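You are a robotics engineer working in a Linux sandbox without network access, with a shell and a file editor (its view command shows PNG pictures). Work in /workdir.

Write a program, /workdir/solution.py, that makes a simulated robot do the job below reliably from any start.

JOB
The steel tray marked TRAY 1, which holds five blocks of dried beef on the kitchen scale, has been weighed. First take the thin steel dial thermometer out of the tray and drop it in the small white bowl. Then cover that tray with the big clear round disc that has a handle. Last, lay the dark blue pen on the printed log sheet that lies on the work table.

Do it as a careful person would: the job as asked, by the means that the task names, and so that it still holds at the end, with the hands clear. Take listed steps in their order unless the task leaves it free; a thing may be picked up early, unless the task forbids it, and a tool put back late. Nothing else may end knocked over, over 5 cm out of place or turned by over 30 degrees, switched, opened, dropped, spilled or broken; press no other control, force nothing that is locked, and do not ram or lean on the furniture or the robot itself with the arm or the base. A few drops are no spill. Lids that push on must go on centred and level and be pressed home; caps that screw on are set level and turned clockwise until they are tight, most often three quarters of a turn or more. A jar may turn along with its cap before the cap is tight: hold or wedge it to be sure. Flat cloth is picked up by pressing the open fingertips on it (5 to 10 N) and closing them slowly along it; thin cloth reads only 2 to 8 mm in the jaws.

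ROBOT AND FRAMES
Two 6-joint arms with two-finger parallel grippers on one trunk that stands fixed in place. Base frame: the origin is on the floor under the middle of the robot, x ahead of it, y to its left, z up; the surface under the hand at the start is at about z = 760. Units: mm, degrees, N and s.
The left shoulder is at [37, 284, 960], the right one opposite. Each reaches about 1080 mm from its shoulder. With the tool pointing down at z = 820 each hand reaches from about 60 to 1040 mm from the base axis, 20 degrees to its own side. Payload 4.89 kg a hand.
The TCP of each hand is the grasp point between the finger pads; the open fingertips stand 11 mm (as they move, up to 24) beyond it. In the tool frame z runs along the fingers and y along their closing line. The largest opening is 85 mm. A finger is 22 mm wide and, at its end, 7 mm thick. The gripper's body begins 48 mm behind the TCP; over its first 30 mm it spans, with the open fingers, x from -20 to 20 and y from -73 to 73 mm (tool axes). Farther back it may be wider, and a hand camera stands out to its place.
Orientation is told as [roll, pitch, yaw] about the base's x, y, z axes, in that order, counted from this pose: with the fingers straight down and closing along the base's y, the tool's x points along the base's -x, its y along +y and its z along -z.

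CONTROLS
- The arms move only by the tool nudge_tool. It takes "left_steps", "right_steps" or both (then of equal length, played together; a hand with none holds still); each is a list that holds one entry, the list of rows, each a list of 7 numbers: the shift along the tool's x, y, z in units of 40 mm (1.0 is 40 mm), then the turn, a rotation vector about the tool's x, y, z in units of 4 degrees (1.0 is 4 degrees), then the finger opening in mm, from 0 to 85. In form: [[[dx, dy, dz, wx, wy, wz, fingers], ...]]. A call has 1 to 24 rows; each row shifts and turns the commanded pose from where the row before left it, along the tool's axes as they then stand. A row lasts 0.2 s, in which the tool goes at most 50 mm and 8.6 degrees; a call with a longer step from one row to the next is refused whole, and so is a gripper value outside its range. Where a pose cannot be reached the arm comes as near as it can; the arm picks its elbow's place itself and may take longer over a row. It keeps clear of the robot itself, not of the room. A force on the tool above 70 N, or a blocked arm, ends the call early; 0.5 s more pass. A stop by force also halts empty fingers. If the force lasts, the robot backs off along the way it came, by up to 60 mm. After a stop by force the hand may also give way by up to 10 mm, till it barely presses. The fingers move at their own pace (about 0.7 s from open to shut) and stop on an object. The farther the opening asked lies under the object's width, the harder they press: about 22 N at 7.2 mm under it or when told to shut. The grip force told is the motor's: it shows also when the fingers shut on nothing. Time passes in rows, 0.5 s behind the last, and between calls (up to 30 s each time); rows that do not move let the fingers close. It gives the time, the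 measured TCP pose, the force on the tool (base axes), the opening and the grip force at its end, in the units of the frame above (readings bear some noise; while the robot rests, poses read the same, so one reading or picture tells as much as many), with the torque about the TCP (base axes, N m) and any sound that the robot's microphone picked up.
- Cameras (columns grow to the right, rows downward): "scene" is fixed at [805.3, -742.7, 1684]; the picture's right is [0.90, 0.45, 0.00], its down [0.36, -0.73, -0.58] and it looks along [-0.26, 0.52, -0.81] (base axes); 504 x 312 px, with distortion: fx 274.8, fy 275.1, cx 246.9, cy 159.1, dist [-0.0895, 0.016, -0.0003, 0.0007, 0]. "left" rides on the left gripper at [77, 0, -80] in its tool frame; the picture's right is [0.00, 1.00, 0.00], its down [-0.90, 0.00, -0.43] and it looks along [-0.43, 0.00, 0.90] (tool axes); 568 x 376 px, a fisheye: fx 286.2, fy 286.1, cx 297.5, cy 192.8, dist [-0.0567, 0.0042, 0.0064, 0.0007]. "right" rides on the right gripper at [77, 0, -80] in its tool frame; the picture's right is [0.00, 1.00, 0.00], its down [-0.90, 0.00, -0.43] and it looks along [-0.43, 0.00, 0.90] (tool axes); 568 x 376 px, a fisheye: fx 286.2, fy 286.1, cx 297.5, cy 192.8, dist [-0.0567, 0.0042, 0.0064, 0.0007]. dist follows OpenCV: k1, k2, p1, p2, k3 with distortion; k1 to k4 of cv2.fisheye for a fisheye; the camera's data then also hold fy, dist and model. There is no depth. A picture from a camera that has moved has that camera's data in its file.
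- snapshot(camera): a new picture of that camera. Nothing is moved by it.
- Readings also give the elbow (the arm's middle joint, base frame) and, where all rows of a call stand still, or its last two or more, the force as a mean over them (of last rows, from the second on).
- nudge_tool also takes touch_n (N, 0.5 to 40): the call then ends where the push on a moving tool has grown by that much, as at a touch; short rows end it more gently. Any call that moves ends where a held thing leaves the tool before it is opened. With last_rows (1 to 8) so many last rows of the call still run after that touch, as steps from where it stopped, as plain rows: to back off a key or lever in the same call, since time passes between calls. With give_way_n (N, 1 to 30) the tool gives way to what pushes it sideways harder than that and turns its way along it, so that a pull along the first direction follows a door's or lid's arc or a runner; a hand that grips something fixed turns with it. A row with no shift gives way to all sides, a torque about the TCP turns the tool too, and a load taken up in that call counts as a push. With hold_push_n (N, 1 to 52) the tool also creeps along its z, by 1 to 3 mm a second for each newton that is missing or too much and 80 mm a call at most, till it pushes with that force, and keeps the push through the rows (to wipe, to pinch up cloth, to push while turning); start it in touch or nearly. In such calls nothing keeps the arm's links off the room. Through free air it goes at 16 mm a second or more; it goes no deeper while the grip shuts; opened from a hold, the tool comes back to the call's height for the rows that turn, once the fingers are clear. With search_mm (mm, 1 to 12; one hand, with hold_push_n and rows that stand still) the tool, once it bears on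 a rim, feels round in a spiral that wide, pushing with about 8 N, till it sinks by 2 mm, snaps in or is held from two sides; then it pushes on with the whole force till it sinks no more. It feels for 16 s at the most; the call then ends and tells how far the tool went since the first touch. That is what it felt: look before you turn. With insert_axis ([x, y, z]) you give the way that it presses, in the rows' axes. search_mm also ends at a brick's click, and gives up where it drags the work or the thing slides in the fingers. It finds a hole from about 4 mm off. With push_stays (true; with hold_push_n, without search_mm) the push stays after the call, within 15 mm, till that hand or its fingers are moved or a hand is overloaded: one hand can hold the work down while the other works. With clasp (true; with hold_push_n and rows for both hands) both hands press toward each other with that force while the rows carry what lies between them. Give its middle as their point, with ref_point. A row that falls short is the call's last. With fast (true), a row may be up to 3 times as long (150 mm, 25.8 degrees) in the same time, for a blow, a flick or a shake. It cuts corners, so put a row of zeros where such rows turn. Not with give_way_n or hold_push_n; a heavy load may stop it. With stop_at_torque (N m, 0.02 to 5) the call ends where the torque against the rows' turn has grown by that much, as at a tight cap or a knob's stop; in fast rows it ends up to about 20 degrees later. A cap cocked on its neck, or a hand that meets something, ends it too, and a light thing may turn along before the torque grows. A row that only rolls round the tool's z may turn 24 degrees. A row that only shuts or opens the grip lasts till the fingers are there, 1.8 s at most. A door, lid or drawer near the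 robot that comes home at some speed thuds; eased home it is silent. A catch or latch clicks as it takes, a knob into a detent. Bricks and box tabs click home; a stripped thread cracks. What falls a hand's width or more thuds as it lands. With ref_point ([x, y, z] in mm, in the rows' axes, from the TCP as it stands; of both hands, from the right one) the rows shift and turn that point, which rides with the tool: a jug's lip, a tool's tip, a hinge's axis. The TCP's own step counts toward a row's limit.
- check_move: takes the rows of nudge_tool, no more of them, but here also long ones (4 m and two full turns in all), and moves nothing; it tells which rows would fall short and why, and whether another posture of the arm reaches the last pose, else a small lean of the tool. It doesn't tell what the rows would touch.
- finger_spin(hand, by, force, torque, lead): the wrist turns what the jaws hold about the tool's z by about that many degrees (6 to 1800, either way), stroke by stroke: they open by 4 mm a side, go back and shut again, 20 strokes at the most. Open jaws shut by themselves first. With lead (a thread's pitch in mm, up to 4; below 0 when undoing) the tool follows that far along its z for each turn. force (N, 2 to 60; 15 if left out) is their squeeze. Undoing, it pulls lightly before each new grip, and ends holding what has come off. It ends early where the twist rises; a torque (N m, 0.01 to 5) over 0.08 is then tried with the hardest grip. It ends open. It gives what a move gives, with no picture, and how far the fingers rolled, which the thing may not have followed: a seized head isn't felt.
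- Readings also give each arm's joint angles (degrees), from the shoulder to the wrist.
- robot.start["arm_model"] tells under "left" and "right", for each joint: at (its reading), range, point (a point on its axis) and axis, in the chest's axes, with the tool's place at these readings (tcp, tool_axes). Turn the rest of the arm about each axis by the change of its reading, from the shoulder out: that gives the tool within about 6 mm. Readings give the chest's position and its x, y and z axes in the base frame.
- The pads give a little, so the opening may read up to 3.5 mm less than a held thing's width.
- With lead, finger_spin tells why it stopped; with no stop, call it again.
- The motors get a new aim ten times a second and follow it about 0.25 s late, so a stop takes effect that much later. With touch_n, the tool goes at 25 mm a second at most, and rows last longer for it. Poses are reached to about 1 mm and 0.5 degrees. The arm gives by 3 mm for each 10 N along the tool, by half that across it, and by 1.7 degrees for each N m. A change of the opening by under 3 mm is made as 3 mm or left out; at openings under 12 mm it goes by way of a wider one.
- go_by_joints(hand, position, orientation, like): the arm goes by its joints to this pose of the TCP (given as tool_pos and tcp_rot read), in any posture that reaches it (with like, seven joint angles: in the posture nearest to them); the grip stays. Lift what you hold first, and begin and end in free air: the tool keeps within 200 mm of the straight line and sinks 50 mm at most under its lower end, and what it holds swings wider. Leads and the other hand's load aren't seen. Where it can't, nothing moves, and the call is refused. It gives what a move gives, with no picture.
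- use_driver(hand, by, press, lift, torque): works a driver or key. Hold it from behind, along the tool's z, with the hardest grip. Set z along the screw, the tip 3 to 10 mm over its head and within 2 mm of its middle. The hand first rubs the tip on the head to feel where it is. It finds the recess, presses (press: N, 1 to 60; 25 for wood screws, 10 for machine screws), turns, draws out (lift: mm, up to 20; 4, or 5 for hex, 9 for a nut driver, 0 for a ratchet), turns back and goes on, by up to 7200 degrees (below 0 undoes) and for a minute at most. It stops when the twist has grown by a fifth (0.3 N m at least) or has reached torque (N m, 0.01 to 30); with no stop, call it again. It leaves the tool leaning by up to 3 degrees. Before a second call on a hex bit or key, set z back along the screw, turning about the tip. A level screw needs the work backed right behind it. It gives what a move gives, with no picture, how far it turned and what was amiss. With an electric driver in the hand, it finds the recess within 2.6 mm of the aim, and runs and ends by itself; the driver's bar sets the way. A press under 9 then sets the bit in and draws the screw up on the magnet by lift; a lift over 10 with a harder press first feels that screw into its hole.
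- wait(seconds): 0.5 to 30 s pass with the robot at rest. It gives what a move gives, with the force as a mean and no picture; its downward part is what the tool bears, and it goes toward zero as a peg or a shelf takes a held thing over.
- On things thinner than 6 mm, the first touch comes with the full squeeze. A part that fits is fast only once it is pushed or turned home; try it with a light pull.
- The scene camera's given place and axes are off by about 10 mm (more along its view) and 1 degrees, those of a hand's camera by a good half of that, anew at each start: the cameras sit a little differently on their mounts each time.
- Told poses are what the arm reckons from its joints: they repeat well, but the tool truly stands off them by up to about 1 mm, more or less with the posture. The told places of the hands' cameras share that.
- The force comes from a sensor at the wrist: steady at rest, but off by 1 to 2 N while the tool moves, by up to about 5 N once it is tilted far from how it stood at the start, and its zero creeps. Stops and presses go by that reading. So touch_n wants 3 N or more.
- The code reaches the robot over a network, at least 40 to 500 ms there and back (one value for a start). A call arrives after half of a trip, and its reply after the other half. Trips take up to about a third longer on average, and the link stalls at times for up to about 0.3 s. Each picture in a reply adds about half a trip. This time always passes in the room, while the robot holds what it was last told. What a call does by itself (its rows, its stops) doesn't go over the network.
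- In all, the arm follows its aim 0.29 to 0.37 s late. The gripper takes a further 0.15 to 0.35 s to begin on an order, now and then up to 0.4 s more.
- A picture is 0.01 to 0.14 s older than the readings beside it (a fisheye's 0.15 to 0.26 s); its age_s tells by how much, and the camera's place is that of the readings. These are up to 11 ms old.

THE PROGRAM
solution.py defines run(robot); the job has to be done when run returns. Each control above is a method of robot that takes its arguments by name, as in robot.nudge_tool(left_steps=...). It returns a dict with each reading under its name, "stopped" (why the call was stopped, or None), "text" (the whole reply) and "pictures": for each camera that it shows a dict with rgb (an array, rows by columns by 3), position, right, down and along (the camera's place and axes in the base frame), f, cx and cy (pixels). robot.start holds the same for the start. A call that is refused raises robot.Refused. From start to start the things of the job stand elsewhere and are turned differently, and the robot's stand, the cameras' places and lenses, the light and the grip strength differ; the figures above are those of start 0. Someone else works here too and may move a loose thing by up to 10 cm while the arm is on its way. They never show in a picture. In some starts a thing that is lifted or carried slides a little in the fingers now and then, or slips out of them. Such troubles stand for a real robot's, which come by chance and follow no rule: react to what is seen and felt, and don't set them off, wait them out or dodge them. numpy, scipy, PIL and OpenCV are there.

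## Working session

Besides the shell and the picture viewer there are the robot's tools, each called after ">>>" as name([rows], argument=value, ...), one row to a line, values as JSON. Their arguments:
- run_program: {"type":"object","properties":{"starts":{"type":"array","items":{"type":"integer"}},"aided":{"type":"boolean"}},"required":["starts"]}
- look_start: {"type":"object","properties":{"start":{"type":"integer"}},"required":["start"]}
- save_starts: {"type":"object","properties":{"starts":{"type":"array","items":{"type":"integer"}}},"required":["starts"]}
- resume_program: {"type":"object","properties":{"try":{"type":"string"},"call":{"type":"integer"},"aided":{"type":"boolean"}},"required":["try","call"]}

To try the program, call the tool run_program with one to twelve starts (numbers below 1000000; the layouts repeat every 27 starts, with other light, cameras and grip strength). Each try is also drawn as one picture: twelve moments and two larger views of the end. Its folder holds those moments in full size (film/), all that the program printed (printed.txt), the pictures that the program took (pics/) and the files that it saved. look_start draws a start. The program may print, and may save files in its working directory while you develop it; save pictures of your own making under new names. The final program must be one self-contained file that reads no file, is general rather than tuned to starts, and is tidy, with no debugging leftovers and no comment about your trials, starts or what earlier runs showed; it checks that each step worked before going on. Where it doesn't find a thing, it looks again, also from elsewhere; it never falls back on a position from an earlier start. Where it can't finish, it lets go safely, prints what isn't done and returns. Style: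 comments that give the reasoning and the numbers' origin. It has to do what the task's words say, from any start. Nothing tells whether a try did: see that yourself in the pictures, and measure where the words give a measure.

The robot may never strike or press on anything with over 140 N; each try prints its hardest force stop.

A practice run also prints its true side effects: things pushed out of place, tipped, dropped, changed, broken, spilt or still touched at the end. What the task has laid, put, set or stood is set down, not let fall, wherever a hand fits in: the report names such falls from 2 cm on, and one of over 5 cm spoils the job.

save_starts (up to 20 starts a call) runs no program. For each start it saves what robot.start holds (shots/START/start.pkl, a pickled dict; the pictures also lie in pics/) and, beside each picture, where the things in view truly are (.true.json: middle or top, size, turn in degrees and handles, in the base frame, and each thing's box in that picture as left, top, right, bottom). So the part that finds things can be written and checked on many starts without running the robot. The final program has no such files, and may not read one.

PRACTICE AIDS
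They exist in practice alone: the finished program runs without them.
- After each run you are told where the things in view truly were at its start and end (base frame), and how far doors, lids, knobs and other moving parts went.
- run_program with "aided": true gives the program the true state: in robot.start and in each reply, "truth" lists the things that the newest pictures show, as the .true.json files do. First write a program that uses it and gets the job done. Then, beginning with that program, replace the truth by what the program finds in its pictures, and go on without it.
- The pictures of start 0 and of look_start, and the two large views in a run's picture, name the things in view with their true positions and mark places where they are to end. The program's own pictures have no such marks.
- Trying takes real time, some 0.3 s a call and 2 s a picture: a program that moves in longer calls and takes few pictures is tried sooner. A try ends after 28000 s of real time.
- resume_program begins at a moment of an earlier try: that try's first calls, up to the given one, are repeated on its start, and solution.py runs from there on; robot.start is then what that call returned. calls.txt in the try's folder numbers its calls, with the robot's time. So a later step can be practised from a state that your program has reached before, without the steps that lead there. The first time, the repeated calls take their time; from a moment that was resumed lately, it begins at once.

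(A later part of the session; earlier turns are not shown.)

>>> run_program(starts=[1000,1001,1002,1003,1004,1005,1006,1007,1008,1009])

```text
start 1000: the program ran to its end; ended at 181 s after 86 calls; force stops 0; side effects: none; picture: runs/015_start1000/film.png
truly, at the start (base frame, mm): dial thermometer middle [845.0, -178.0, 819.0], turned 4.0 degrees; small bowl middle [826.0, -371.0, 794.0], turned -29.0 degrees; clear baffle disc middle [508.0, -245.0, 778.0], turned 177.0 degrees; steel tray middle [847.0, 33.0, 806.0], turned -96.0 degrees; ballpoint pen middle [571.0, 134.0, 765.0], turned 64.0 degrees; batch log sheet middle [759.0, 291.0, 760.0], its own corners [[644.0, 425.0, 760.0], [657.0, 147.0, 760.0], [873.0, 156.0, 760.0], [860.0, 435.0, 760.0]], 100% lying open; beef and onion block middle [819.0, -174.0, 807.0], turned -96.0 degrees; scale on key middle [738.0, 93.0, 785.0], slid to -0.0 (shut 0.0, open 2.0); tare key middle [729.0, 6.0, 785.0], slid to -0.0 (shut 0.0, open 2.0); mixing bowl middle [630.0, -660.0, 810.0], turned -90.0 degrees; jar lid middle [805.0, -590.0, 768.0], turned -90.0 degrees; beef and onion block middle [832.0, -81.0, 807.0], turned -96.0 degrees; kitchen scale middle [800.0, 41.0, 778.0], turned -96.0 degrees; dark beef block middle [854.0, 122.0, 807.0], turned -96.0 degrees; beef and onion block middle [844.0, 21.0, 807.0], turned -96.0 degrees; baking paper liner middle [847.0, 33.0, 799.0], its own corners [[783.0, 289.0, 799.0], [731.0, -204.0, 799.0], [911.0, -223.0, 799.0], [963.0, 271.0, 799.0]], 100% lying open
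truly, at the end (base frame, mm): dial thermometer middle [857.0, -368.0, 809.0], turned -69.0 degrees; small bowl middle [826.0, -371.0, 794.0], turned -29.0 degrees; clear baffle disc middle [841.0, 29.0, 835.0], turned -152.0 degrees; steel tray middle [847.0, 33.0, 806.0], turned -96.0 degrees; ballpoint pen middle [698.0, 285.0, 765.0], turned 92.0 degrees; batch log sheet middle [759.0, 291.0, 760.0], its own corners [[644.0, 425.0, 760.0], [657.0, 147.0, 760.0], [873.0, 156.0, 760.0], [860.0, 435.0, 760.0]], 100% lying open; mixing bowl middle [630.0, -660.0, 810.0], turned -90.0 degrees; paper clip middle [751.0, 409.0, 761.0], turned -86.0 degrees; scale on key middle [738.0, 93.0, 785.0], slid to -0.0 (shut 0.0, open 2.0); dark beef block middle [865.0, 215.0, 807.0], turned -96.0 degrees; marker pen middle [749.0, -687.0, 768.0], turned 178.0 degrees; dark beef block middle [854.0, 122.0, 807.0], turned -96.0 degrees; scoop middle [615.0, -825.0, 781.0], turned 0.0 degrees; jar lid middle [805.0, -590.0, 768.0], turned -90.0 degrees; tare key middle [729.0, 6.0, 785.0], slid to -0.0 (shut 0.0, open 2.0); kitchen scale middle [800.0, 41.0, 778.0], turned -96.0 degrees
truly, parts that move: scale on key slides from 0 (shut) to 2 (open) mm: -0 at the start, -0 to -0 on the way, -0 at the end; tare key slides from 0 (shut) to 2 (open) mm: -0 at the start, -0 to -0 on the way, -0 at the end; door latch turns from 0 (shut) to 90 (open) degrees: 0 at the start, 0 to 0 on the way, 0 at the end; dryer door turns from 0 (shut) to 115 (open) degrees: 0 at the start, 0 to 0 on the way, 0 at the end; flashlight tail button slides from 0 (shut) to 2 (open) mm: -0 at the start, -0 to -0 on the way, -0 at the end
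Done: thermometer into the bowl.
Done: disc onto the tray.
Done: pen onto the log sheet.

start 1001: the program ran to its end; ended at 179 s after 86 calls; force stops 0; side effects: none; picture: runs/015_start1001/film.png
truly, at the start (base frame, mm): dial thermometer middle [895.0, -128.0, 819.0], turned 4.0 degrees; small bowl middle [802.0, -319.0, 794.0], turned -92.0 degrees; clear baffle disc middle [434.0, -273.0, 778.0], turned 171.0 degrees; steel tray middle [897.0, 83.0, 806.0], turned -96.0 degrees; ballpoint pen middle [595.0, 58.0, 765.0], turned -55.0 degrees; batch log sheet middle [809.0, 341.0, 760.0], its own corners [[694.0, 475.0, 760.0], [707.0, 197.0, 760.0], [923.0, 206.0, 760.0], [910.0, 485.0, 760.0]], 100% lying open; mixing bowl middle [680.0, -610.0, 810.0], turned -90.0 degrees; jar lid middle [855.0, -540.0, 768.0], turned -90.0 degrees; marker pen middle [799.0, -637.0, 768.0], turned 178.0 degrees; quart jar middle [965.0, -545.0, 843.0], turned -90.0 degrees; scale on key middle [788.0, 143.0, 785.0], slid to -0.0 (shut 0.0, open 2.0); beef and onion block middle [869.0, -124.0, 807.0], turned -96.0 degrees; tare key middle [779.0, 56.0, 785.0], slid to -0.0 (shut 0.0, open 2.0)
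truly, at the end (base frame, mm): dial thermometer middle [833.0, -319.0, 809.0], turned -58.0 degrees; small bowl middle [802.0, -319.0, 794.0], turned -92.0 degrees; clear baffle disc middle [894.0, 83.0, 835.0], turned -150.0 degrees; steel tray middle [897.0, 83.0, 806.0], turned -96.0 degrees; ballpoint pen middle [748.0, 339.0, 765.0], turned -88.0 degrees; batch log sheet middle [809.0, 341.0, 760.0], its own corners [[694.0, 475.0, 760.0], [707.0, 197.0, 760.0], [923.0, 206.0, 760.0], [910.0, 485.0, 760.0]], 100% lying open; mixing bowl middle [680.0, -610.0, 810.0], turned -90.0 degrees; scale on key middle [788.0, 143.0, 785.0], slid to -0.0 (shut 0.0, open 2.0); scoop middle [665.0, -775.0, 781.0], turned 0.0 degrees; paper clip middle [801.0, 459.0, 761.0], turned -86.0 degrees; open foil bag middle [610.0, -925.0, 883.0]; dark beef block middle [915.0, 265.0, 807.0], turned -96.0 degrees; tare key middle [779.0, 56.0, 785.0], slid to -0.0 (shut 0.0, open 2.0); dark beef block middle [904.0, 172.0, 807.0], turned -96.0 degrees; marker pen middle [799.0, -637.0, 768.0], turned 178.0 degrees; kitchen scale middle [850.0, 91.0, 778.0], turned -96.0 degrees
truly, parts that move: scale on key slides from 0 (shut) to 2 (open) mm: -0 at the start, -0 to -0 on the way, -0 at the end; tare key slides from 0 (shut) to 2 (open) mm: -0 at the start, -0 to -0 on the way, -0 at the end; door latch turns from 0 (shut) to 90 (open) degrees: 0 at the start, 0 to 0 on the way, 0 at the end; dryer door turns from 0 (shut) to 115 (open) degrees: 0 at the start, 0 to 0 on the way, 0 at the end; flashlight tail button slides from 0 (shut) to 2 (open) mm: -0 at the start, -0 to -0 on the way, -0 at the end
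Done: thermometer into the bowl.
Done: disc onto the tray.
Done: pen onto the log sheet.

start 1002: the program ran to its end; ended at 179 s after 86 calls; force stops 0; side effects: none; picture: runs/015_start1002/film.png
truly, at the start (base frame, mm): dial thermometer middle [845.0, -128.0, 819.0], turned 4.0 degrees; small bowl middle [829.0, -337.0, 794.0], turned 10.0 degrees; clear baffle disc middle [437.0, -279.0, 778.0], turned -11.0 degrees; steel tray middle [847.0, 83.0, 806.0], turned -96.0 degrees; ballpoint pen middle [567.0, 32.0, 765.0], turned 3.0 degrees; batch log sheet middle [759.0, 341.0, 760.0], its own corners [[644.0, 475.0, 760.0], [657.0, 197.0, 760.0], [873.0, 206.0, 760.0], [860.0, 485.0, 760.0]], 100% lying open; scale on key middle [738.0, 143.0, 785.0], slid to -0.0 (shut 0.0, open 2.0); tare key middle [729.0, 56.0, 785.0], slid to -0.0 (shut 0.0, open 2.0); mixing bowl middle [630.0, -610.0, 810.0], turned -90.0 degrees; kitchen scale middle [800.0, 91.0, 778.0], turned -96.0 degrees; door latch middle [935.0, 93.0, 1213.0], turned to 0.0 degrees (shut 0.0, open 90.0); beef and onion block middle [844.0, 71.0, 807.0], turned -96.0 degrees; dark beef block middle [854.0, 172.0, 807.0], turned -96.0 degrees; baking paper liner middle [847.0, 83.0, 799.0], its own corners [[783.0, 339.0, 799.0], [731.0, -154.0, 799.0], [911.0, -173.0, 799.0], [963.0, 321.0, 799.0]], 100% lying open; jar lid middle [805.0, -540.0, 768.0], turned -90.0 degrees; beef and onion block middle [832.0, -31.0, 807.0], turned -96.0 degrees
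truly, at the end (base frame, mm): dial thermometer middle [856.0, -332.0, 808.0], turned -68.0 degrees; small bowl middle [829.0, -337.0, 794.0], turned 10.0 degrees; clear baffle disc middle [841.0, 82.0, 835.0], turned 27.0 degrees; steel tray middle [847.0, 83.0, 806.0], turned -96.0 degrees; ballpoint pen middle [697.0, 336.0, 765.0], turned 92.0 degrees; batch log sheet middle [759.0, 341.0, 760.0], its own corners [[644.0, 475.0, 760.0], [657.0, 197.0, 760.0], [873.0, 206.0, 760.0], [860.0, 485.0, 760.0]], 100% lying open; mixing bowl middle [630.0, -610.0, 810.0], turned -90.0 degrees; scale on key middle [738.0, 143.0, 785.0], slid to -0.0 (shut 0.0, open 2.0); dark beef block middle [865.0, 265.0, 807.0], turned -96.0 degrees; paper clip middle [751.0, 459.0, 761.0], turned -86.0 degrees; scoop middle [615.0, -775.0, 781.0], turned 0.0 degrees; dark beef block middle [854.0, 172.0, 807.0], turned -96.0 degrees; tare key middle [729.0, 56.0, 785.0], slid to -0.0 (shut 0.0, open 2.0); marker pen middle [749.0, -637.0, 768.0], turned 178.0 degrees; open foil bag middle [560.0, -925.0, 883.0]; kitchen scale middle [800.0, 91.0, 778.0], turned -96.0 degrees
truly, parts that move: scale on key slides from 0 (shut) to 2 (open) mm: -0 at the start, -0 to -0 on the way, -0 at the end; tare key slides from 0 (shut) to 2 (open) mm: -0 at the start, -0 to -0 on the way, -0 at the end; door latch turns from 0 (shut) to 90 (open) degrees: 0 at the start, 0 to 0 on the way, 0 at the end; dryer door turns from 0 (shut) to 115 (open) degrees: 0 at the start, 0 to 0 on the way, 0 at the end; flashlight tail button slides from 0 (shut) to 2 (open) mm: -0 at the start, -0 to -0 on the way, -0 at the end
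Done: thermometer into the bowl.
Done: disc onto the tray.
Done: pen onto the log sheet.

start 1003: the program ran to its end; ended at 247 s after 115 calls; force stops 0; side effects: none; picture: runs/015_start1003/film.png
truly, at the start (base frame, mm): dial thermometer middle [845.0, -128.0, 819.0], turned 4.0 degrees; small bowl middle [838.0, -396.0, 794.0], turned 176.0 degrees; clear baffle disc middle [413.0, -267.0, 778.0], turned 25.0 degrees; steel tray middle [847.0, 83.0, 806.0], turned -96.0 degrees; ballpoint pen middle [663.0, 23.0, 765.0], turned 90.0 degrees; batch log sheet middle [759.0, 341.0, 760.0], its own corners [[644.0, 475.0, 760.0], [657.0, 197.0, 760.0], [873.0, 206.0, 760.0], [860.0, 485.0, 760.0]], 100% lying open; scale on key middle [738.0, 143.0, 785.0], slid to -0.0 (shut 0.0, open 2.0); tare key middle [729.0, 56.0, 785.0], slid to -0.0 (shut 0.0, open 2.0); dark beef block middle [854.0, 172.0, 807.0], turned -96.0 degrees; dark beef block middle [865.0, 265.0, 807.0], turned -96.0 degrees; kitchen scale middle [800.0, 91.0, 778.0], turned -96.0 degrees; beef and onion block middle [819.0, -124.0, 807.0], turned -96.0 degrees; beef and onion block middle [844.0, 71.0, 807.0], turned -96.0 degrees; baking paper liner middle [847.0, 83.0, 799.0], its own corners [[783.0, 339.0, 799.0], [731.0, -154.0, 799.0], [911.0, -173.0, 799.0], [963.0, 321.0, 799.0]], 100% lying open; door latch middle [935.0, 93.0, 1213.0], turned to 0.0 degrees (shut 0.0, open 90.0); mixing bowl middle [630.0, -610.0, 810.0], turned -90.0 degrees
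truly, at the end (base frame, mm): dial thermometer middle [869.0, -402.0, 809.0], turned -108.0 degrees; small bowl middle [838.0, -396.0, 794.0], turned 176.0 degrees; clear baffle disc middle [845.0, 83.0, 835.0], turned 64.0 degrees; steel tray middle [847.0, 83.0, 806.0], turned -96.0 degrees; ballpoint pen middle [699.0, 337.0, 765.0], turned -88.0 degrees; batch log sheet middle [759.0, 341.0, 760.0], its own corners [[644.0, 475.0, 760.0], [657.0, 197.0, 760.0], [873.0, 206.0, 760.0], [860.0, 485.0, 760.0]], 100% lying open; mixing bowl middle [630.0, -610.0, 810.0], turned -90.0 degrees; scale on key middle [738.0, 143.0, 785.0], slid to -0.0 (shut 0.0, open 2.0); dark beef block middle [865.0, 265.0, 807.0], turned -96.0 degrees; paper clip middle [751.0, 459.0, 761.0], turned -86.0 degrees; scoop middle [615.0, -775.0, 781.0], turned 0.0 degrees; dark beef block middle [854.0, 172.0, 807.0], turned -96.0 degrees; tare key middle [729.0, 56.0, 785.0], slid to -0.0 (shut 0.0, open 2.0); marker pen middle [749.0, -637.0, 768.0], turned 178.0 degrees; open foil bag middle [560.0, -925.0, 883.0]; kitchen scale middle [800.0, 91.0, 778.0], turned -96.0 degrees
truly, parts that move: scale on key slides from 0 (shut) to 2 (open) mm: -0 at the start, -0 to -0 on the way, -0 at the end; tare key slides from 0 (shut) to 2 (open) mm: -0 at the start, -0 to -0 on the way, -0 at the end; door latch turns from 0 (shut) to 90 (open) degrees: 0 at the start, 0 to 0 on the way, 0 at the end; dryer door turns from 0 (shut) to 115 (open) degrees: 0 at the start, 0 to 0 on the way, 0 at the end; flashlight tail button slides from 0 (shut) to 2 (open) mm: -0 at the start, -0 to -0 on the way, -0 at the end
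Done: thermometer into the bowl.
Done: disc onto the tray.
The pen slipped out of the fingers.
The pen is not in its place; trying again.
The pen was not gripped well; looking again.
Done: pen onto the log sheet.

start 1004: the program ran to its end; ended at 263 s after 123 calls; force stops 0; side effects: none; picture: runs/015_start1004/film.png
truly, at the start (base frame, mm): dial thermometer middle [845.0, -128.0, 819.0], turned 4.0 degrees; small bowl middle [807.0, -363.0, 794.0], turned 105.0 degrees; clear baffle disc middle [434.0, -221.0, 778.0], turned 166.0 degrees; steel tray middle [847.0, 83.0, 806.0], turned -96.0 degrees; ballpoint pen middle [517.0, 117.0, 765.0], turned 78.0 degrees; batch log sheet middle [758.0, 341.0, 760.0], its own corners [[644.0, 475.0, 760.0], [657.0, 197.0, 760.0], [873.0, 207.0, 760.0], [860.0, 485.0, 760.0]], 100% lying open; scale on key middle [738.0, 143.0, 785.0], slid to -0.0 (shut 0.0, open 2.0); tare key middle [729.0, 56.0, 785.0], slid to -0.0 (shut 0.0, open 2.0); door latch middle [935.0, 93.0, 1213.0], turned to 0.0 degrees (shut 0.0, open 90.0); mixing bowl middle [630.0, -610.0, 810.0], turned -90.0 degrees; beef and onion block middle [819.0, -124.0, 807.0], turned -96.0 degrees; dark beef block middle [854.0, 173.0, 807.0], turned -96.0 degrees; dark beef block middle [865.0, 265.0, 807.0], turned -96.0 degrees; kitchen scale middle [800.0, 91.0, 778.0], turned -96.0 degrees; beef and onion block middle [844.0, 71.0, 807.0], turned -96.0 degrees; baking paper liner middle [847.0, 84.0, 799.0], its own corners [[783.0, 340.0, 799.0], [731.0, -154.0, 799.0], [911.0, -173.0, 799.0], [963.0, 321.0, 799.0]], 100% lying open
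truly, at the end (base frame, mm): dial thermometer middle [839.0, -357.0, 809.0], turned -93.0 degrees; small bowl middle [807.0, -363.0, 794.0], turned 105.0 degrees; clear baffle disc middle [837.0, 83.0, 835.0], turned -156.0 degrees; steel tray middle [847.0, 83.0, 806.0], turned -96.0 degrees; ballpoint pen middle [700.0, 337.0, 765.0], turned 92.0 degrees; batch log sheet middle [758.0, 341.0, 760.0], its own corners [[644.0, 475.0, 760.0], [657.0, 197.0, 760.0], [873.0, 207.0, 760.0], [860.0, 485.0, 760.0]], 100% lying open; mixing bowl middle [630.0, -610.0, 810.0], turned -90.0 degrees; scale on key middle [738.0, 143.0, 785.0], slid to -0.0 (shut 0.0, open 2.0); dark beef block middle [865.0, 265.0, 807.0], turned -96.0 degrees; paper clip middle [751.0, 459.0, 761.0], turned -86.0 degrees; scoop middle [615.0, -775.0, 781.0], turned 0.0 degrees; dark beef block middle [854.0, 173.0, 807.0], turned -96.0 degrees; tare key middle [729.0, 56.0, 785.0], slid to -0.0 (shut 0.0, open 2.0); marker pen middle [749.0, -637.0, 768.0], turned 178.0 degrees; open foil bag middle [560.0, -925.0, 883.0]; kitchen scale middle [800.0, 91.0, 778.0], turned -96.0 degrees
truly, parts that move: scale on key slides from 0 (shut) to 2 (open) mm: -0 at the start, -0 to -0 on the way, -0 at the end; tare key slides from 0 (shut) to 2 (open) mm: -0 at the start, -0 to -0 on the way, -0 at the end; door latch turns from 0 (shut) to 90 (open) degrees: 0 at the start, 0 to 0 on the way, 0 at the end; dryer door turns from 0 (shut) to 115 (open) degrees: 0 at the start, 0 to 0 on the way, 0 at the end; flashlight tail button slides from 0 (shut) to 2 (open) mm: -0 at the start, -0 to -0 on the way, -0 at the end
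Done: thermometer into the bowl.
The disc slipped out of the fingers.
The disc is not in its place; trying again.
Done: disc onto the tray.
The pen slipped out of the fingers.
The pen is not in its place; trying again.
Done: pen onto the log sheet.

start 1005: the program ran to its end; ended at 178 s after 84 calls; force stops 0; side effects: none; picture: runs/015_start1005/film.png
truly, at the start (base frame, mm): dial thermometer middle [895.0, -128.0, 819.0], turned 4.0 degrees; small bowl middle [868.0, -288.0, 794.0], turned -171.0 degrees; clear baffle disc middle [457.0, -213.0, 778.0], turned -107.0 degrees; steel tray middle [897.0, 83.0, 806.0], turned -96.0 degrees; ballpoint pen middle [665.0, 306.0, 765.0], turned -81.0 degrees; batch log sheet middle [809.0, 341.0, 760.0], its own corners [[694.0, 475.0, 760.0], [707.0, 197.0, 760.0], [923.0, 206.0, 760.0], [910.0, 485.0, 760.0]], 100% lying open; scale on key middle [788.0, 143.0, 785.0], slid to -0.0 (shut 0.0, open 2.0); tare key middle [779.0, 56.0, 785.0], slid to -0.0 (shut 0.0, open 2.0); door latch middle [985.0, 93.0, 1213.0], turned to 0.0 degrees (shut 0.0, open 90.0); dark beef block middle [904.0, 172.0, 807.0], turned -96.0 degrees
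truly, at the end (base frame, mm): dial thermometer middle [894.0, -280.0, 808.0], turned -86.0 degrees; small bowl middle [868.0, -288.0, 794.0], turned -171.0 degrees; clear baffle disc middle [895.0, 78.0, 835.0], turned -70.0 degrees; steel tray middle [897.0, 83.0, 806.0], turned -96.0 degrees; ballpoint pen middle [750.0, 341.0, 765.0], turned -87.0 degrees; batch log sheet middle [809.0, 341.0, 760.0], its own corners [[694.0, 475.0, 760.0], [707.0, 197.0, 760.0], [923.0, 206.0, 760.0], [910.0, 485.0, 760.0]], 100% lying open; mixing bowl middle [680.0, -610.0, 810.0], turned -90.0 degrees; scale on key middle [788.0, 143.0, 785.0], slid to -0.0 (shut 0.0, open 2.0); scoop middle [665.0, -775.0, 781.0], turned 0.0 degrees; paper clip middle [801.0, 459.0, 761.0], turned -86.0 degrees; open foil bag middle [610.0, -925.0, 883.0]; dark beef block middle [915.0, 265.0, 807.0], turned -96.0 degrees; tare key middle [779.0, 56.0, 785.0], slid to -0.0 (shut 0.0, open 2.0); dark beef block middle [904.0, 172.0, 807.0], turned -96.0 degrees; marker pen middle [799.0, -637.0, 768.0], turned 178.0 degrees; kitchen scale middle [850.0, 91.0, 778.0], turned -96.0 degrees
truly, parts that move: scale on key slides from 0 (shut) to 2 (open) mm: -0 at the start, -0 to -0 on the way, -0 at the end; tare key slides from 0 (shut) to 2 (open) mm: -0 at the start, -0 to -0 on the way, -0 at the end; door latch turns from 0 (shut) to 90 (open) degrees: 0 at the start, 0 to 0 on the way, 0 at the end; dryer door turns from 0 (shut) to 115 (open) degrees: 0 at the start, 0 to 0 on the way, 0 at the end; flashlight tail button slides from 0 (shut) to 2 (open) mm: -0 at the start, -0 to -0 on the way, -0 at the end
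Done: thermometer into the bowl.
Done: disc onto the tray.
Done: pen onto the log sheet.

start 1006: the program ran to its end; ended at 259 s after 125 calls; force stops 0; side effects: none; picture: runs/015_start1006/film.png
truly, at the start (base frame, mm): dial thermometer middle [845.0, -128.0, 819.0], turned 4.0 degrees; small bowl middle [660.0, -351.0, 794.0], turned 180.0 degrees; clear baffle disc middle [362.0, -166.0, 778.0], turned -6.0 degrees; steel tray middle [847.0, 83.0, 806.0], turned -96.0 degrees; ballpoint pen middle [565.0, 41.0, 765.0], turned 100.0 degrees; batch log sheet middle [759.0, 341.0, 760.0], its own corners [[644.0, 475.0, 760.0], [657.0, 197.0, 760.0], [873.0, 206.0, 760.0], [860.0, 485.0, 760.0]], 100% lying open; scale on key middle [738.0, 143.0, 785.0], slid to -0.0 (shut 0.0, open 2.0); tare key middle [729.0, 56.0, 785.0], slid to -0.0 (shut 0.0, open 2.0); beef and onion block middle [819.0, -124.0, 807.0], turned -96.0 degrees; kitchen scale middle [800.0, 91.0, 778.0], turned -96.0 degrees; dark beef block middle [854.0, 172.0, 807.0], turned -96.0 degrees; beef and onion block middle [844.0, 71.0, 807.0], turned -96.0 degrees; door latch middle [935.0, 93.0, 1213.0], turned to 0.0 degrees (shut 0.0, open 90.0); baking paper liner middle [847.0, 83.0, 799.0], its own corners [[783.0, 339.0, 799.0], [731.0, -154.0, 799.0], [911.0, -173.0, 799.0], [963.0, 321.0, 799.0]], 100% lying open; dark beef block middle [865.0, 265.0, 807.0], turned -96.0 degrees
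truly, at the end (base frame, mm): dial thermometer middle [693.0, -351.0, 810.0], turned -105.0 degrees; small bowl middle [660.0, -351.0, 794.0], turned 180.0 degrees; clear baffle disc middle [840.0, 81.0, 835.0], turned 35.0 degrees; steel tray middle [847.0, 83.0, 806.0], turned -96.0 degrees; ballpoint pen middle [698.0, 335.0, 765.0], turned 93.0 degrees; batch log sheet middle [759.0, 341.0, 760.0], its own corners [[644.0, 475.0, 760.0], [657.0, 197.0, 760.0], [873.0, 206.0, 760.0], [860.0, 485.0, 760.0]], 100% lying open; mixing bowl middle [630.0, -610.0, 810.0], turned -90.0 degrees; scale on key middle [738.0, 143.0, 785.0], slid to -0.0 (shut 0.0, open 2.0); dark beef block middle [865.0, 265.0, 807.0], turned -96.0 degrees; paper clip middle [751.0, 459.0, 761.0], turned -86.0 degrees; scoop middle [615.0, -775.0, 781.0], turned 0.0 degrees; dark beef block middle [854.0, 172.0, 807.0], turned -96.0 degrees; marker pen middle [749.0, -637.0, 768.0], turned 178.0 degrees; tare key middle [729.0, 56.0, 785.0], slid to -0.0 (shut 0.0, open 2.0); open foil bag middle [560.0, -925.0, 883.0]; kitchen scale middle [800.0, 91.0, 778.0], turned -96.0 degrees
truly, parts that move: scale on key slides from 0 (shut) to 2 (open) mm: -0 at the start, -0 to -0 on the way, -0 at the end; tare key slides from 0 (shut) to 2 (open) mm: -0 at the start, -0 to -0 on the way, -0 at the end; door latch turns from 0 (shut) to 90 (open) degrees: 0 at the start, 0 to 0 on the way, 0 at the end; dryer door turns from 0 (shut) to 115 (open) degrees: 0 at the start, 0 to 0 on the way, 0 at the end; flashlight tail button slides from 0 (shut) to 2 (open) mm: -0 at the start, -0 to -0 on the way, -0 at the end
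Done: thermometer into the bowl.
The disc slipped out of the fingers.
The disc is not in its place; trying again.
The disc slipped out of the fingers.
The disc is not in its place; trying again.
Done: disc onto the tray.
Done: pen onto the log sheet.

start 1007: the program ran to its end; ended at 183 s after 86 calls; force stops 0; side effects: none; picture: runs/015_start1007/film.png
truly, at the start (base frame, mm): dial thermometer middle [845.0, -78.0, 819.0], turned 4.0 degrees; small bowl middle [891.0, -300.0, 794.0], turned 113.0 degrees; clear baffle disc middle [401.0, -121.0, 778.0], turned -85.0 degrees; steel tray middle [847.0, 133.0, 806.0], turned -96.0 degrees; ballpoint pen middle [557.0, 254.0, 765.0], turned 22.0 degrees; batch log sheet middle [759.0, 391.0, 760.0], its own corners [[644.0, 525.0, 760.0], [657.0, 247.0, 760.0], [873.0, 256.0, 760.0], [860.0, 535.0, 760.0]], 100% lying open; beef and onion block middle [819.0, -74.0, 807.0], turned -96.0 degrees; scale on key middle [738.0, 193.0, 785.0], slid to -0.0 (shut 0.0, open 2.0); tare key middle [729.0, 106.0, 785.0], slid to -0.0 (shut 0.0, open 2.0); beef and onion block middle [832.0, 19.0, 807.0], turned -96.0 degrees; kitchen scale middle [800.0, 141.0, 778.0], turned -96.0 degrees; dark beef block middle [854.0, 222.0, 807.0], turned -96.0 degrees; beef and onion block middle [844.0, 121.0, 807.0], turned -96.0 degrees; baking paper liner middle [847.0, 133.0, 799.0], its own corners [[783.0, 389.0, 799.0], [731.0, -104.0, 799.0], [911.0, -123.0, 799.0], [963.0, 371.0, 799.0]], 100% lying open; mixing bowl middle [630.0, -560.0, 810.0], turned -90.0 degrees; door latch middle [935.0, 143.0, 1213.0], turned to 0.0 degrees (shut 0.0, open 90.0)
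truly, at the end (base frame, mm): dial thermometer middle [919.0, -292.0, 809.0], turned -63.0 degrees; small bowl middle [891.0, -300.0, 794.0], turned 113.0 degrees; clear baffle disc middle [843.0, 134.0, 835.0], turned -49.0 degrees; steel tray middle [847.0, 133.0, 806.0], turned -96.0 degrees; ballpoint pen middle [700.0, 388.0, 765.0], turned 92.0 degrees; batch log sheet middle [759.0, 391.0, 760.0], its own corners [[644.0, 525.0, 760.0], [657.0, 247.0, 760.0], [873.0, 256.0, 760.0], [860.0, 535.0, 760.0]], 100% lying open; mixing bowl middle [630.0, -560.0, 810.0], turned -90.0 degrees; scale on key middle [738.0, 193.0, 785.0], slid to -0.0 (shut 0.0, open 2.0); scoop middle [615.0, -725.0, 781.0], turned 0.0 degrees; tare key middle [729.0, 106.0, 785.0], slid to -0.0 (shut 0.0, open 2.0); open foil bag middle [560.0, -875.0, 883.0]; dark beef block middle [854.0, 222.0, 807.0], turned -96.0 degrees; dark beef block middle [865.0, 315.0, 807.0], turned -96.0 degrees; kitchen scale middle [800.0, 141.0, 778.0], turned -96.0 degrees; marker cap middle [747.0, -637.0, 768.0], turned 177.0 degrees; marker pen middle [749.0, -587.0, 768.0], turned 178.0 degrees
truly, parts that move: scale on key slides from 0 (shut) to 2 (open) mm: -0 at the start, -0 to -0 on the way, -0 at the end; tare key slides from 0 (shut) to 2 (open) mm: -0 at the start, -0 to -0 on the way, -0 at the end; door latch turns from 0 (shut) to 90 (open) degrees: 0 at the start, 0 to 0 on the way, 0 at the end; flashlight tail button slides from 0 (shut) to 2 (open) mm: -0 at the start, -0 to -0 on the way, -0 at the end; dryer door turns from 0 (shut) to 115 (open) degrees: 0 at the start, 0 to 0 on the way, 0 at the end
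Done: thermometer into the bowl.
Done: disc onto the tray.
Done: pen onto the log sheet.

start 1008: the program ran to its end; ended at 188 s after 86 calls; force stops 0; side effects: none; picture: runs/015_start1008/film.png
truly, at the start (base frame, mm): dial thermometer middle [845.0, -128.0, 819.0], turned 4.0 degrees; small bowl middle [916.0, -335.0, 794.0], turned 178.0 degrees; clear baffle disc middle [454.0, -171.0, 778.0], turned 10.0 degrees; steel tray middle [847.0, 83.0, 806.0], turned -96.0 degrees; ballpoint pen middle [555.0, 216.0, 765.0], turned -90.0 degrees; batch log sheet middle [759.0, 341.0, 760.0], its own corners [[644.0, 475.0, 760.0], [657.0, 197.0, 760.0], [873.0, 206.0, 760.0], [860.0, 485.0, 760.0]], 100% lying open; dark beef block middle [865.0, 265.0, 807.0], turned -96.0 degrees; paper clip middle [751.0, 459.0, 761.0], turned -86.0 degrees; scale on key middle [738.0, 143.0, 785.0], slid to -0.0 (shut 0.0, open 2.0); dark beef block middle [854.0, 172.0, 807.0], turned -96.0 degrees; dryer door middle [982.0, 269.0, 1236.0], turned to 0.0 degrees (shut 0.0, open 115.0); kitchen scale middle [800.0, 91.0, 778.0], turned -96.0 degrees; tare key middle [729.0, 56.0, 785.0], slid to -0.0 (shut 0.0, open 2.0); baking paper liner middle [847.0, 83.0, 799.0], its own corners [[783.0, 339.0, 799.0], [731.0, -154.0, 799.0], [911.0, -173.0, 799.0], [963.0, 321.0, 799.0]], 100% lying open; door latch middle [935.0, 93.0, 1213.0], turned to 0.0 degrees (shut 0.0, open 90.0); beef and onion block middle [844.0, 71.0, 807.0], turned -96.0 degrees
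truly, at the end (base frame, mm): dial thermometer middle [946.0, -328.0, 809.0], turned -93.0 degrees; small bowl middle [916.0, -335.0, 794.0], turned 178.0 degrees; clear baffle disc middle [845.0, 80.0, 835.0], turned 43.0 degrees; steel tray middle [847.0, 83.0, 806.0], turned -96.0 degrees; ballpoint pen middle [696.0, 337.0, 765.0], turned -86.0 degrees; batch log sheet middle [759.0, 341.0, 760.0], its own corners [[644.0, 475.0, 760.0], [657.0, 197.0, 760.0], [873.0, 206.0, 760.0], [860.0, 485.0, 760.0]], 100% lying open; mixing bowl middle [630.0, -610.0, 810.0], turned -90.0 degrees; scale on key middle [738.0, 143.0, 785.0], slid to -0.0 (shut 0.0, open 2.0); dark beef block middle [865.0, 265.0, 807.0], turned -96.0 degrees; paper clip middle [751.0, 459.0, 761.0], turned -86.0 degrees; scoop middle [615.0, -775.0, 781.0], turned 0.0 degrees; dark beef block middle [854.0, 172.0, 807.0], turned -96.0 degrees; marker pen middle [749.0, -637.0, 768.0], turned 178.0 degrees; tare key middle [729.0, 56.0, 785.0], slid to -0.0 (shut 0.0, open 2.0); open foil bag middle [560.0, -925.0, 883.0]; kitchen scale middle [800.0, 91.0, 778.0], turned -96.0 degrees
truly, parts that move: scale on key slides from 0 (shut) to 2 (open) mm: -0 at the start, -0 to -0 on the way, -0 at the end; dryer door turns from 0 (shut) to 115 (open) degrees: 0 at the start, 0 to 0 on the way, 0 at the end; tare key slides from 0 (shut) to 2 (open) mm: -0 at the start, -0 to -0 on the way, -0 at the end; door latch turns from 0 (shut) to 90 (open) degrees: 0 at the start, 0 to 0 on the way, 0 at the end; flashlight tail button slides from 0 (shut) to 2 (open) mm: -0 at the start, -0 to -0 on the way, -0 at the end
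Done: thermometer into the bowl.
Done: disc onto the tray.
Done: pen onto the log sheet.

start 1009: the program ran to its end; ended at 242 s after 106 calls; force stops 0; side effects: none; picture: runs/015_start1009/film.png
truly, at the start (base frame, mm): dial thermometer middle [895.0, -128.0, 819.0], turned 4.0 degrees; small bowl middle [870.0, -298.0, 794.0], turned -7.0 degrees; clear baffle disc middle [541.0, -200.0, 778.0], turned 93.0 degrees; steel tray middle [897.0, 83.0, 806.0], turned -96.0 degrees; ballpoint pen middle [696.0, 58.0, 765.0], turned -75.0 degrees; batch log sheet middle [809.0, 341.0, 760.0], its own corners [[694.0, 475.0, 760.0], [707.0, 197.0, 760.0], [923.0, 206.0, 760.0], [910.0, 485.0, 760.0]], 100% lying open; scale on key middle [788.0, 143.0, 785.0], slid to -0.0 (shut 0.0, open 2.0); dark beef block middle [915.0, 265.0, 807.0], turned -96.0 degrees; paper clip middle [801.0, 459.0, 761.0], turned -86.0 degrees; dark beef block middle [904.0, 172.0, 807.0], turned -96.0 degrees; dryer door middle [1032.0, 269.0, 1236.0], turned to 0.0 degrees (shut 0.0, open 115.0); tare key middle [779.0, 56.0, 785.0], slid to -0.0 (shut 0.0, open 2.0); door latch middle [985.0, 93.0, 1213.0], turned to 0.0 degrees (shut 0.0, open 90.0); mixing bowl middle [680.0, -610.0, 810.0], turned -90.0 degrees; kitchen scale middle [850.0, 91.0, 778.0], turned -96.0 degrees; beef and onion block middle [894.0, 71.0, 807.0], turned -96.0 degrees
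truly, at the end (base frame, mm): dial thermometer middle [898.0, -289.0, 809.0], turned -43.0 degrees; small bowl middle [870.0, -298.0, 794.0], turned -7.0 degrees; clear baffle disc middle [895.0, 86.0, 835.0], turned 122.0 degrees; steel tray middle [897.0, 83.0, 806.0], turned -96.0 degrees; ballpoint pen middle [808.0, 342.0, 765.0], turned -88.0 degrees; batch log sheet middle [809.0, 341.0, 760.0], its own corners [[694.0, 475.0, 760.0], [707.0, 197.0, 760.0], [923.0, 206.0, 760.0], [910.0, 485.0, 760.0]], 100% lying open; mixing bowl middle [680.0, -610.0, 810.0], turned -90.0 degrees; scale on key middle [788.0, 143.0, 785.0], slid to -0.0 (shut 0.0, open 2.0); scoop middle [665.0, -775.0, 781.0], turned 0.0 degrees; paper clip middle [801.0, 459.0, 761.0], turned -86.0 degrees; dark beef block middle [915.0, 265.0, 807.0], turned -96.0 degrees; open foil bag middle [610.0, -925.0, 883.0]; tare key middle [779.0, 56.0, 785.0], slid to -0.0 (shut 0.0, open 2.0); dark beef block middle [904.0, 172.0, 807.0], turned -96.0 degrees; marker pen middle [799.0, -637.0, 768.0], turned 178.0 degrees; kitchen scale middle [850.0, 91.0, 778.0], turned -96.0 degrees
truly, parts that move: scale on key slides from 0 (shut) to 2 (open) mm: -0 at the start, -0 to -0 on the way, -0 at the end; dryer door turns from 0 (shut) to 115 (open) degrees: 0 at the start, 0 to 0 on the way, 0 at the end; tare key slides from 0 (shut) to 2 (open) mm: -0 at the start, -0 to -0 on the way, -0 at the end; door latch turns from 0 (shut) to 90 (open) degrees: 0 at the start, 0 to 0 on the way, 0 at the end; flashlight tail button slides from 0 (shut) to 2 (open) mm: -0 at the start, -0 to -0 on the way, -0 at the end
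Done: thermometer into the bowl.
The disc slipped out of the fingers.
The disc is not in its place; trying again.
Done: disc onto the tray.
Done: pen onto the log sheet.
```

View /workdir/runs/015_start1009/film.png

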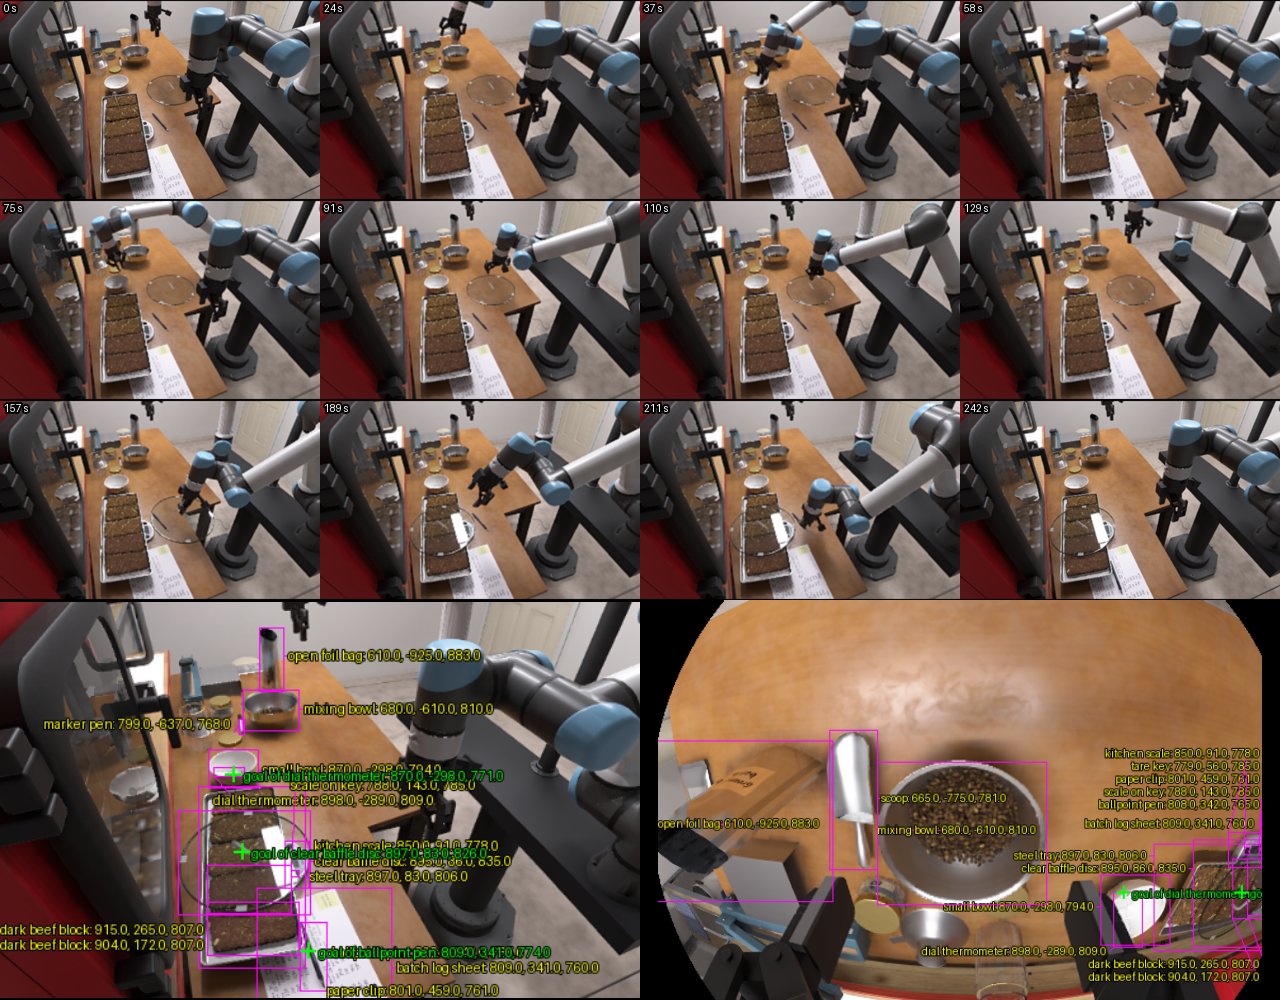

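```bash
cd /workdir && ls runs/015_start1009 runs/015_start1009/film; ls runs/015_start1009/pics | tail -8
```

```text
runs/015_start1009:
calls.txt
film
film.png
pics
printed.txt
solution.py

runs/015_start1009/film:
00_0s.png
01_24s.png
02_37s.png
03_58s.png
04_75s.png
05_91s.png
06_110s.png
07_129s.png
08_157s.png
09_189s.png
10_211s.png
11_242s.png
111_left.json
111_left.png
114_left.json
114_left.png
132_left.json
132_left.png
133_left.json
133_left.png
```

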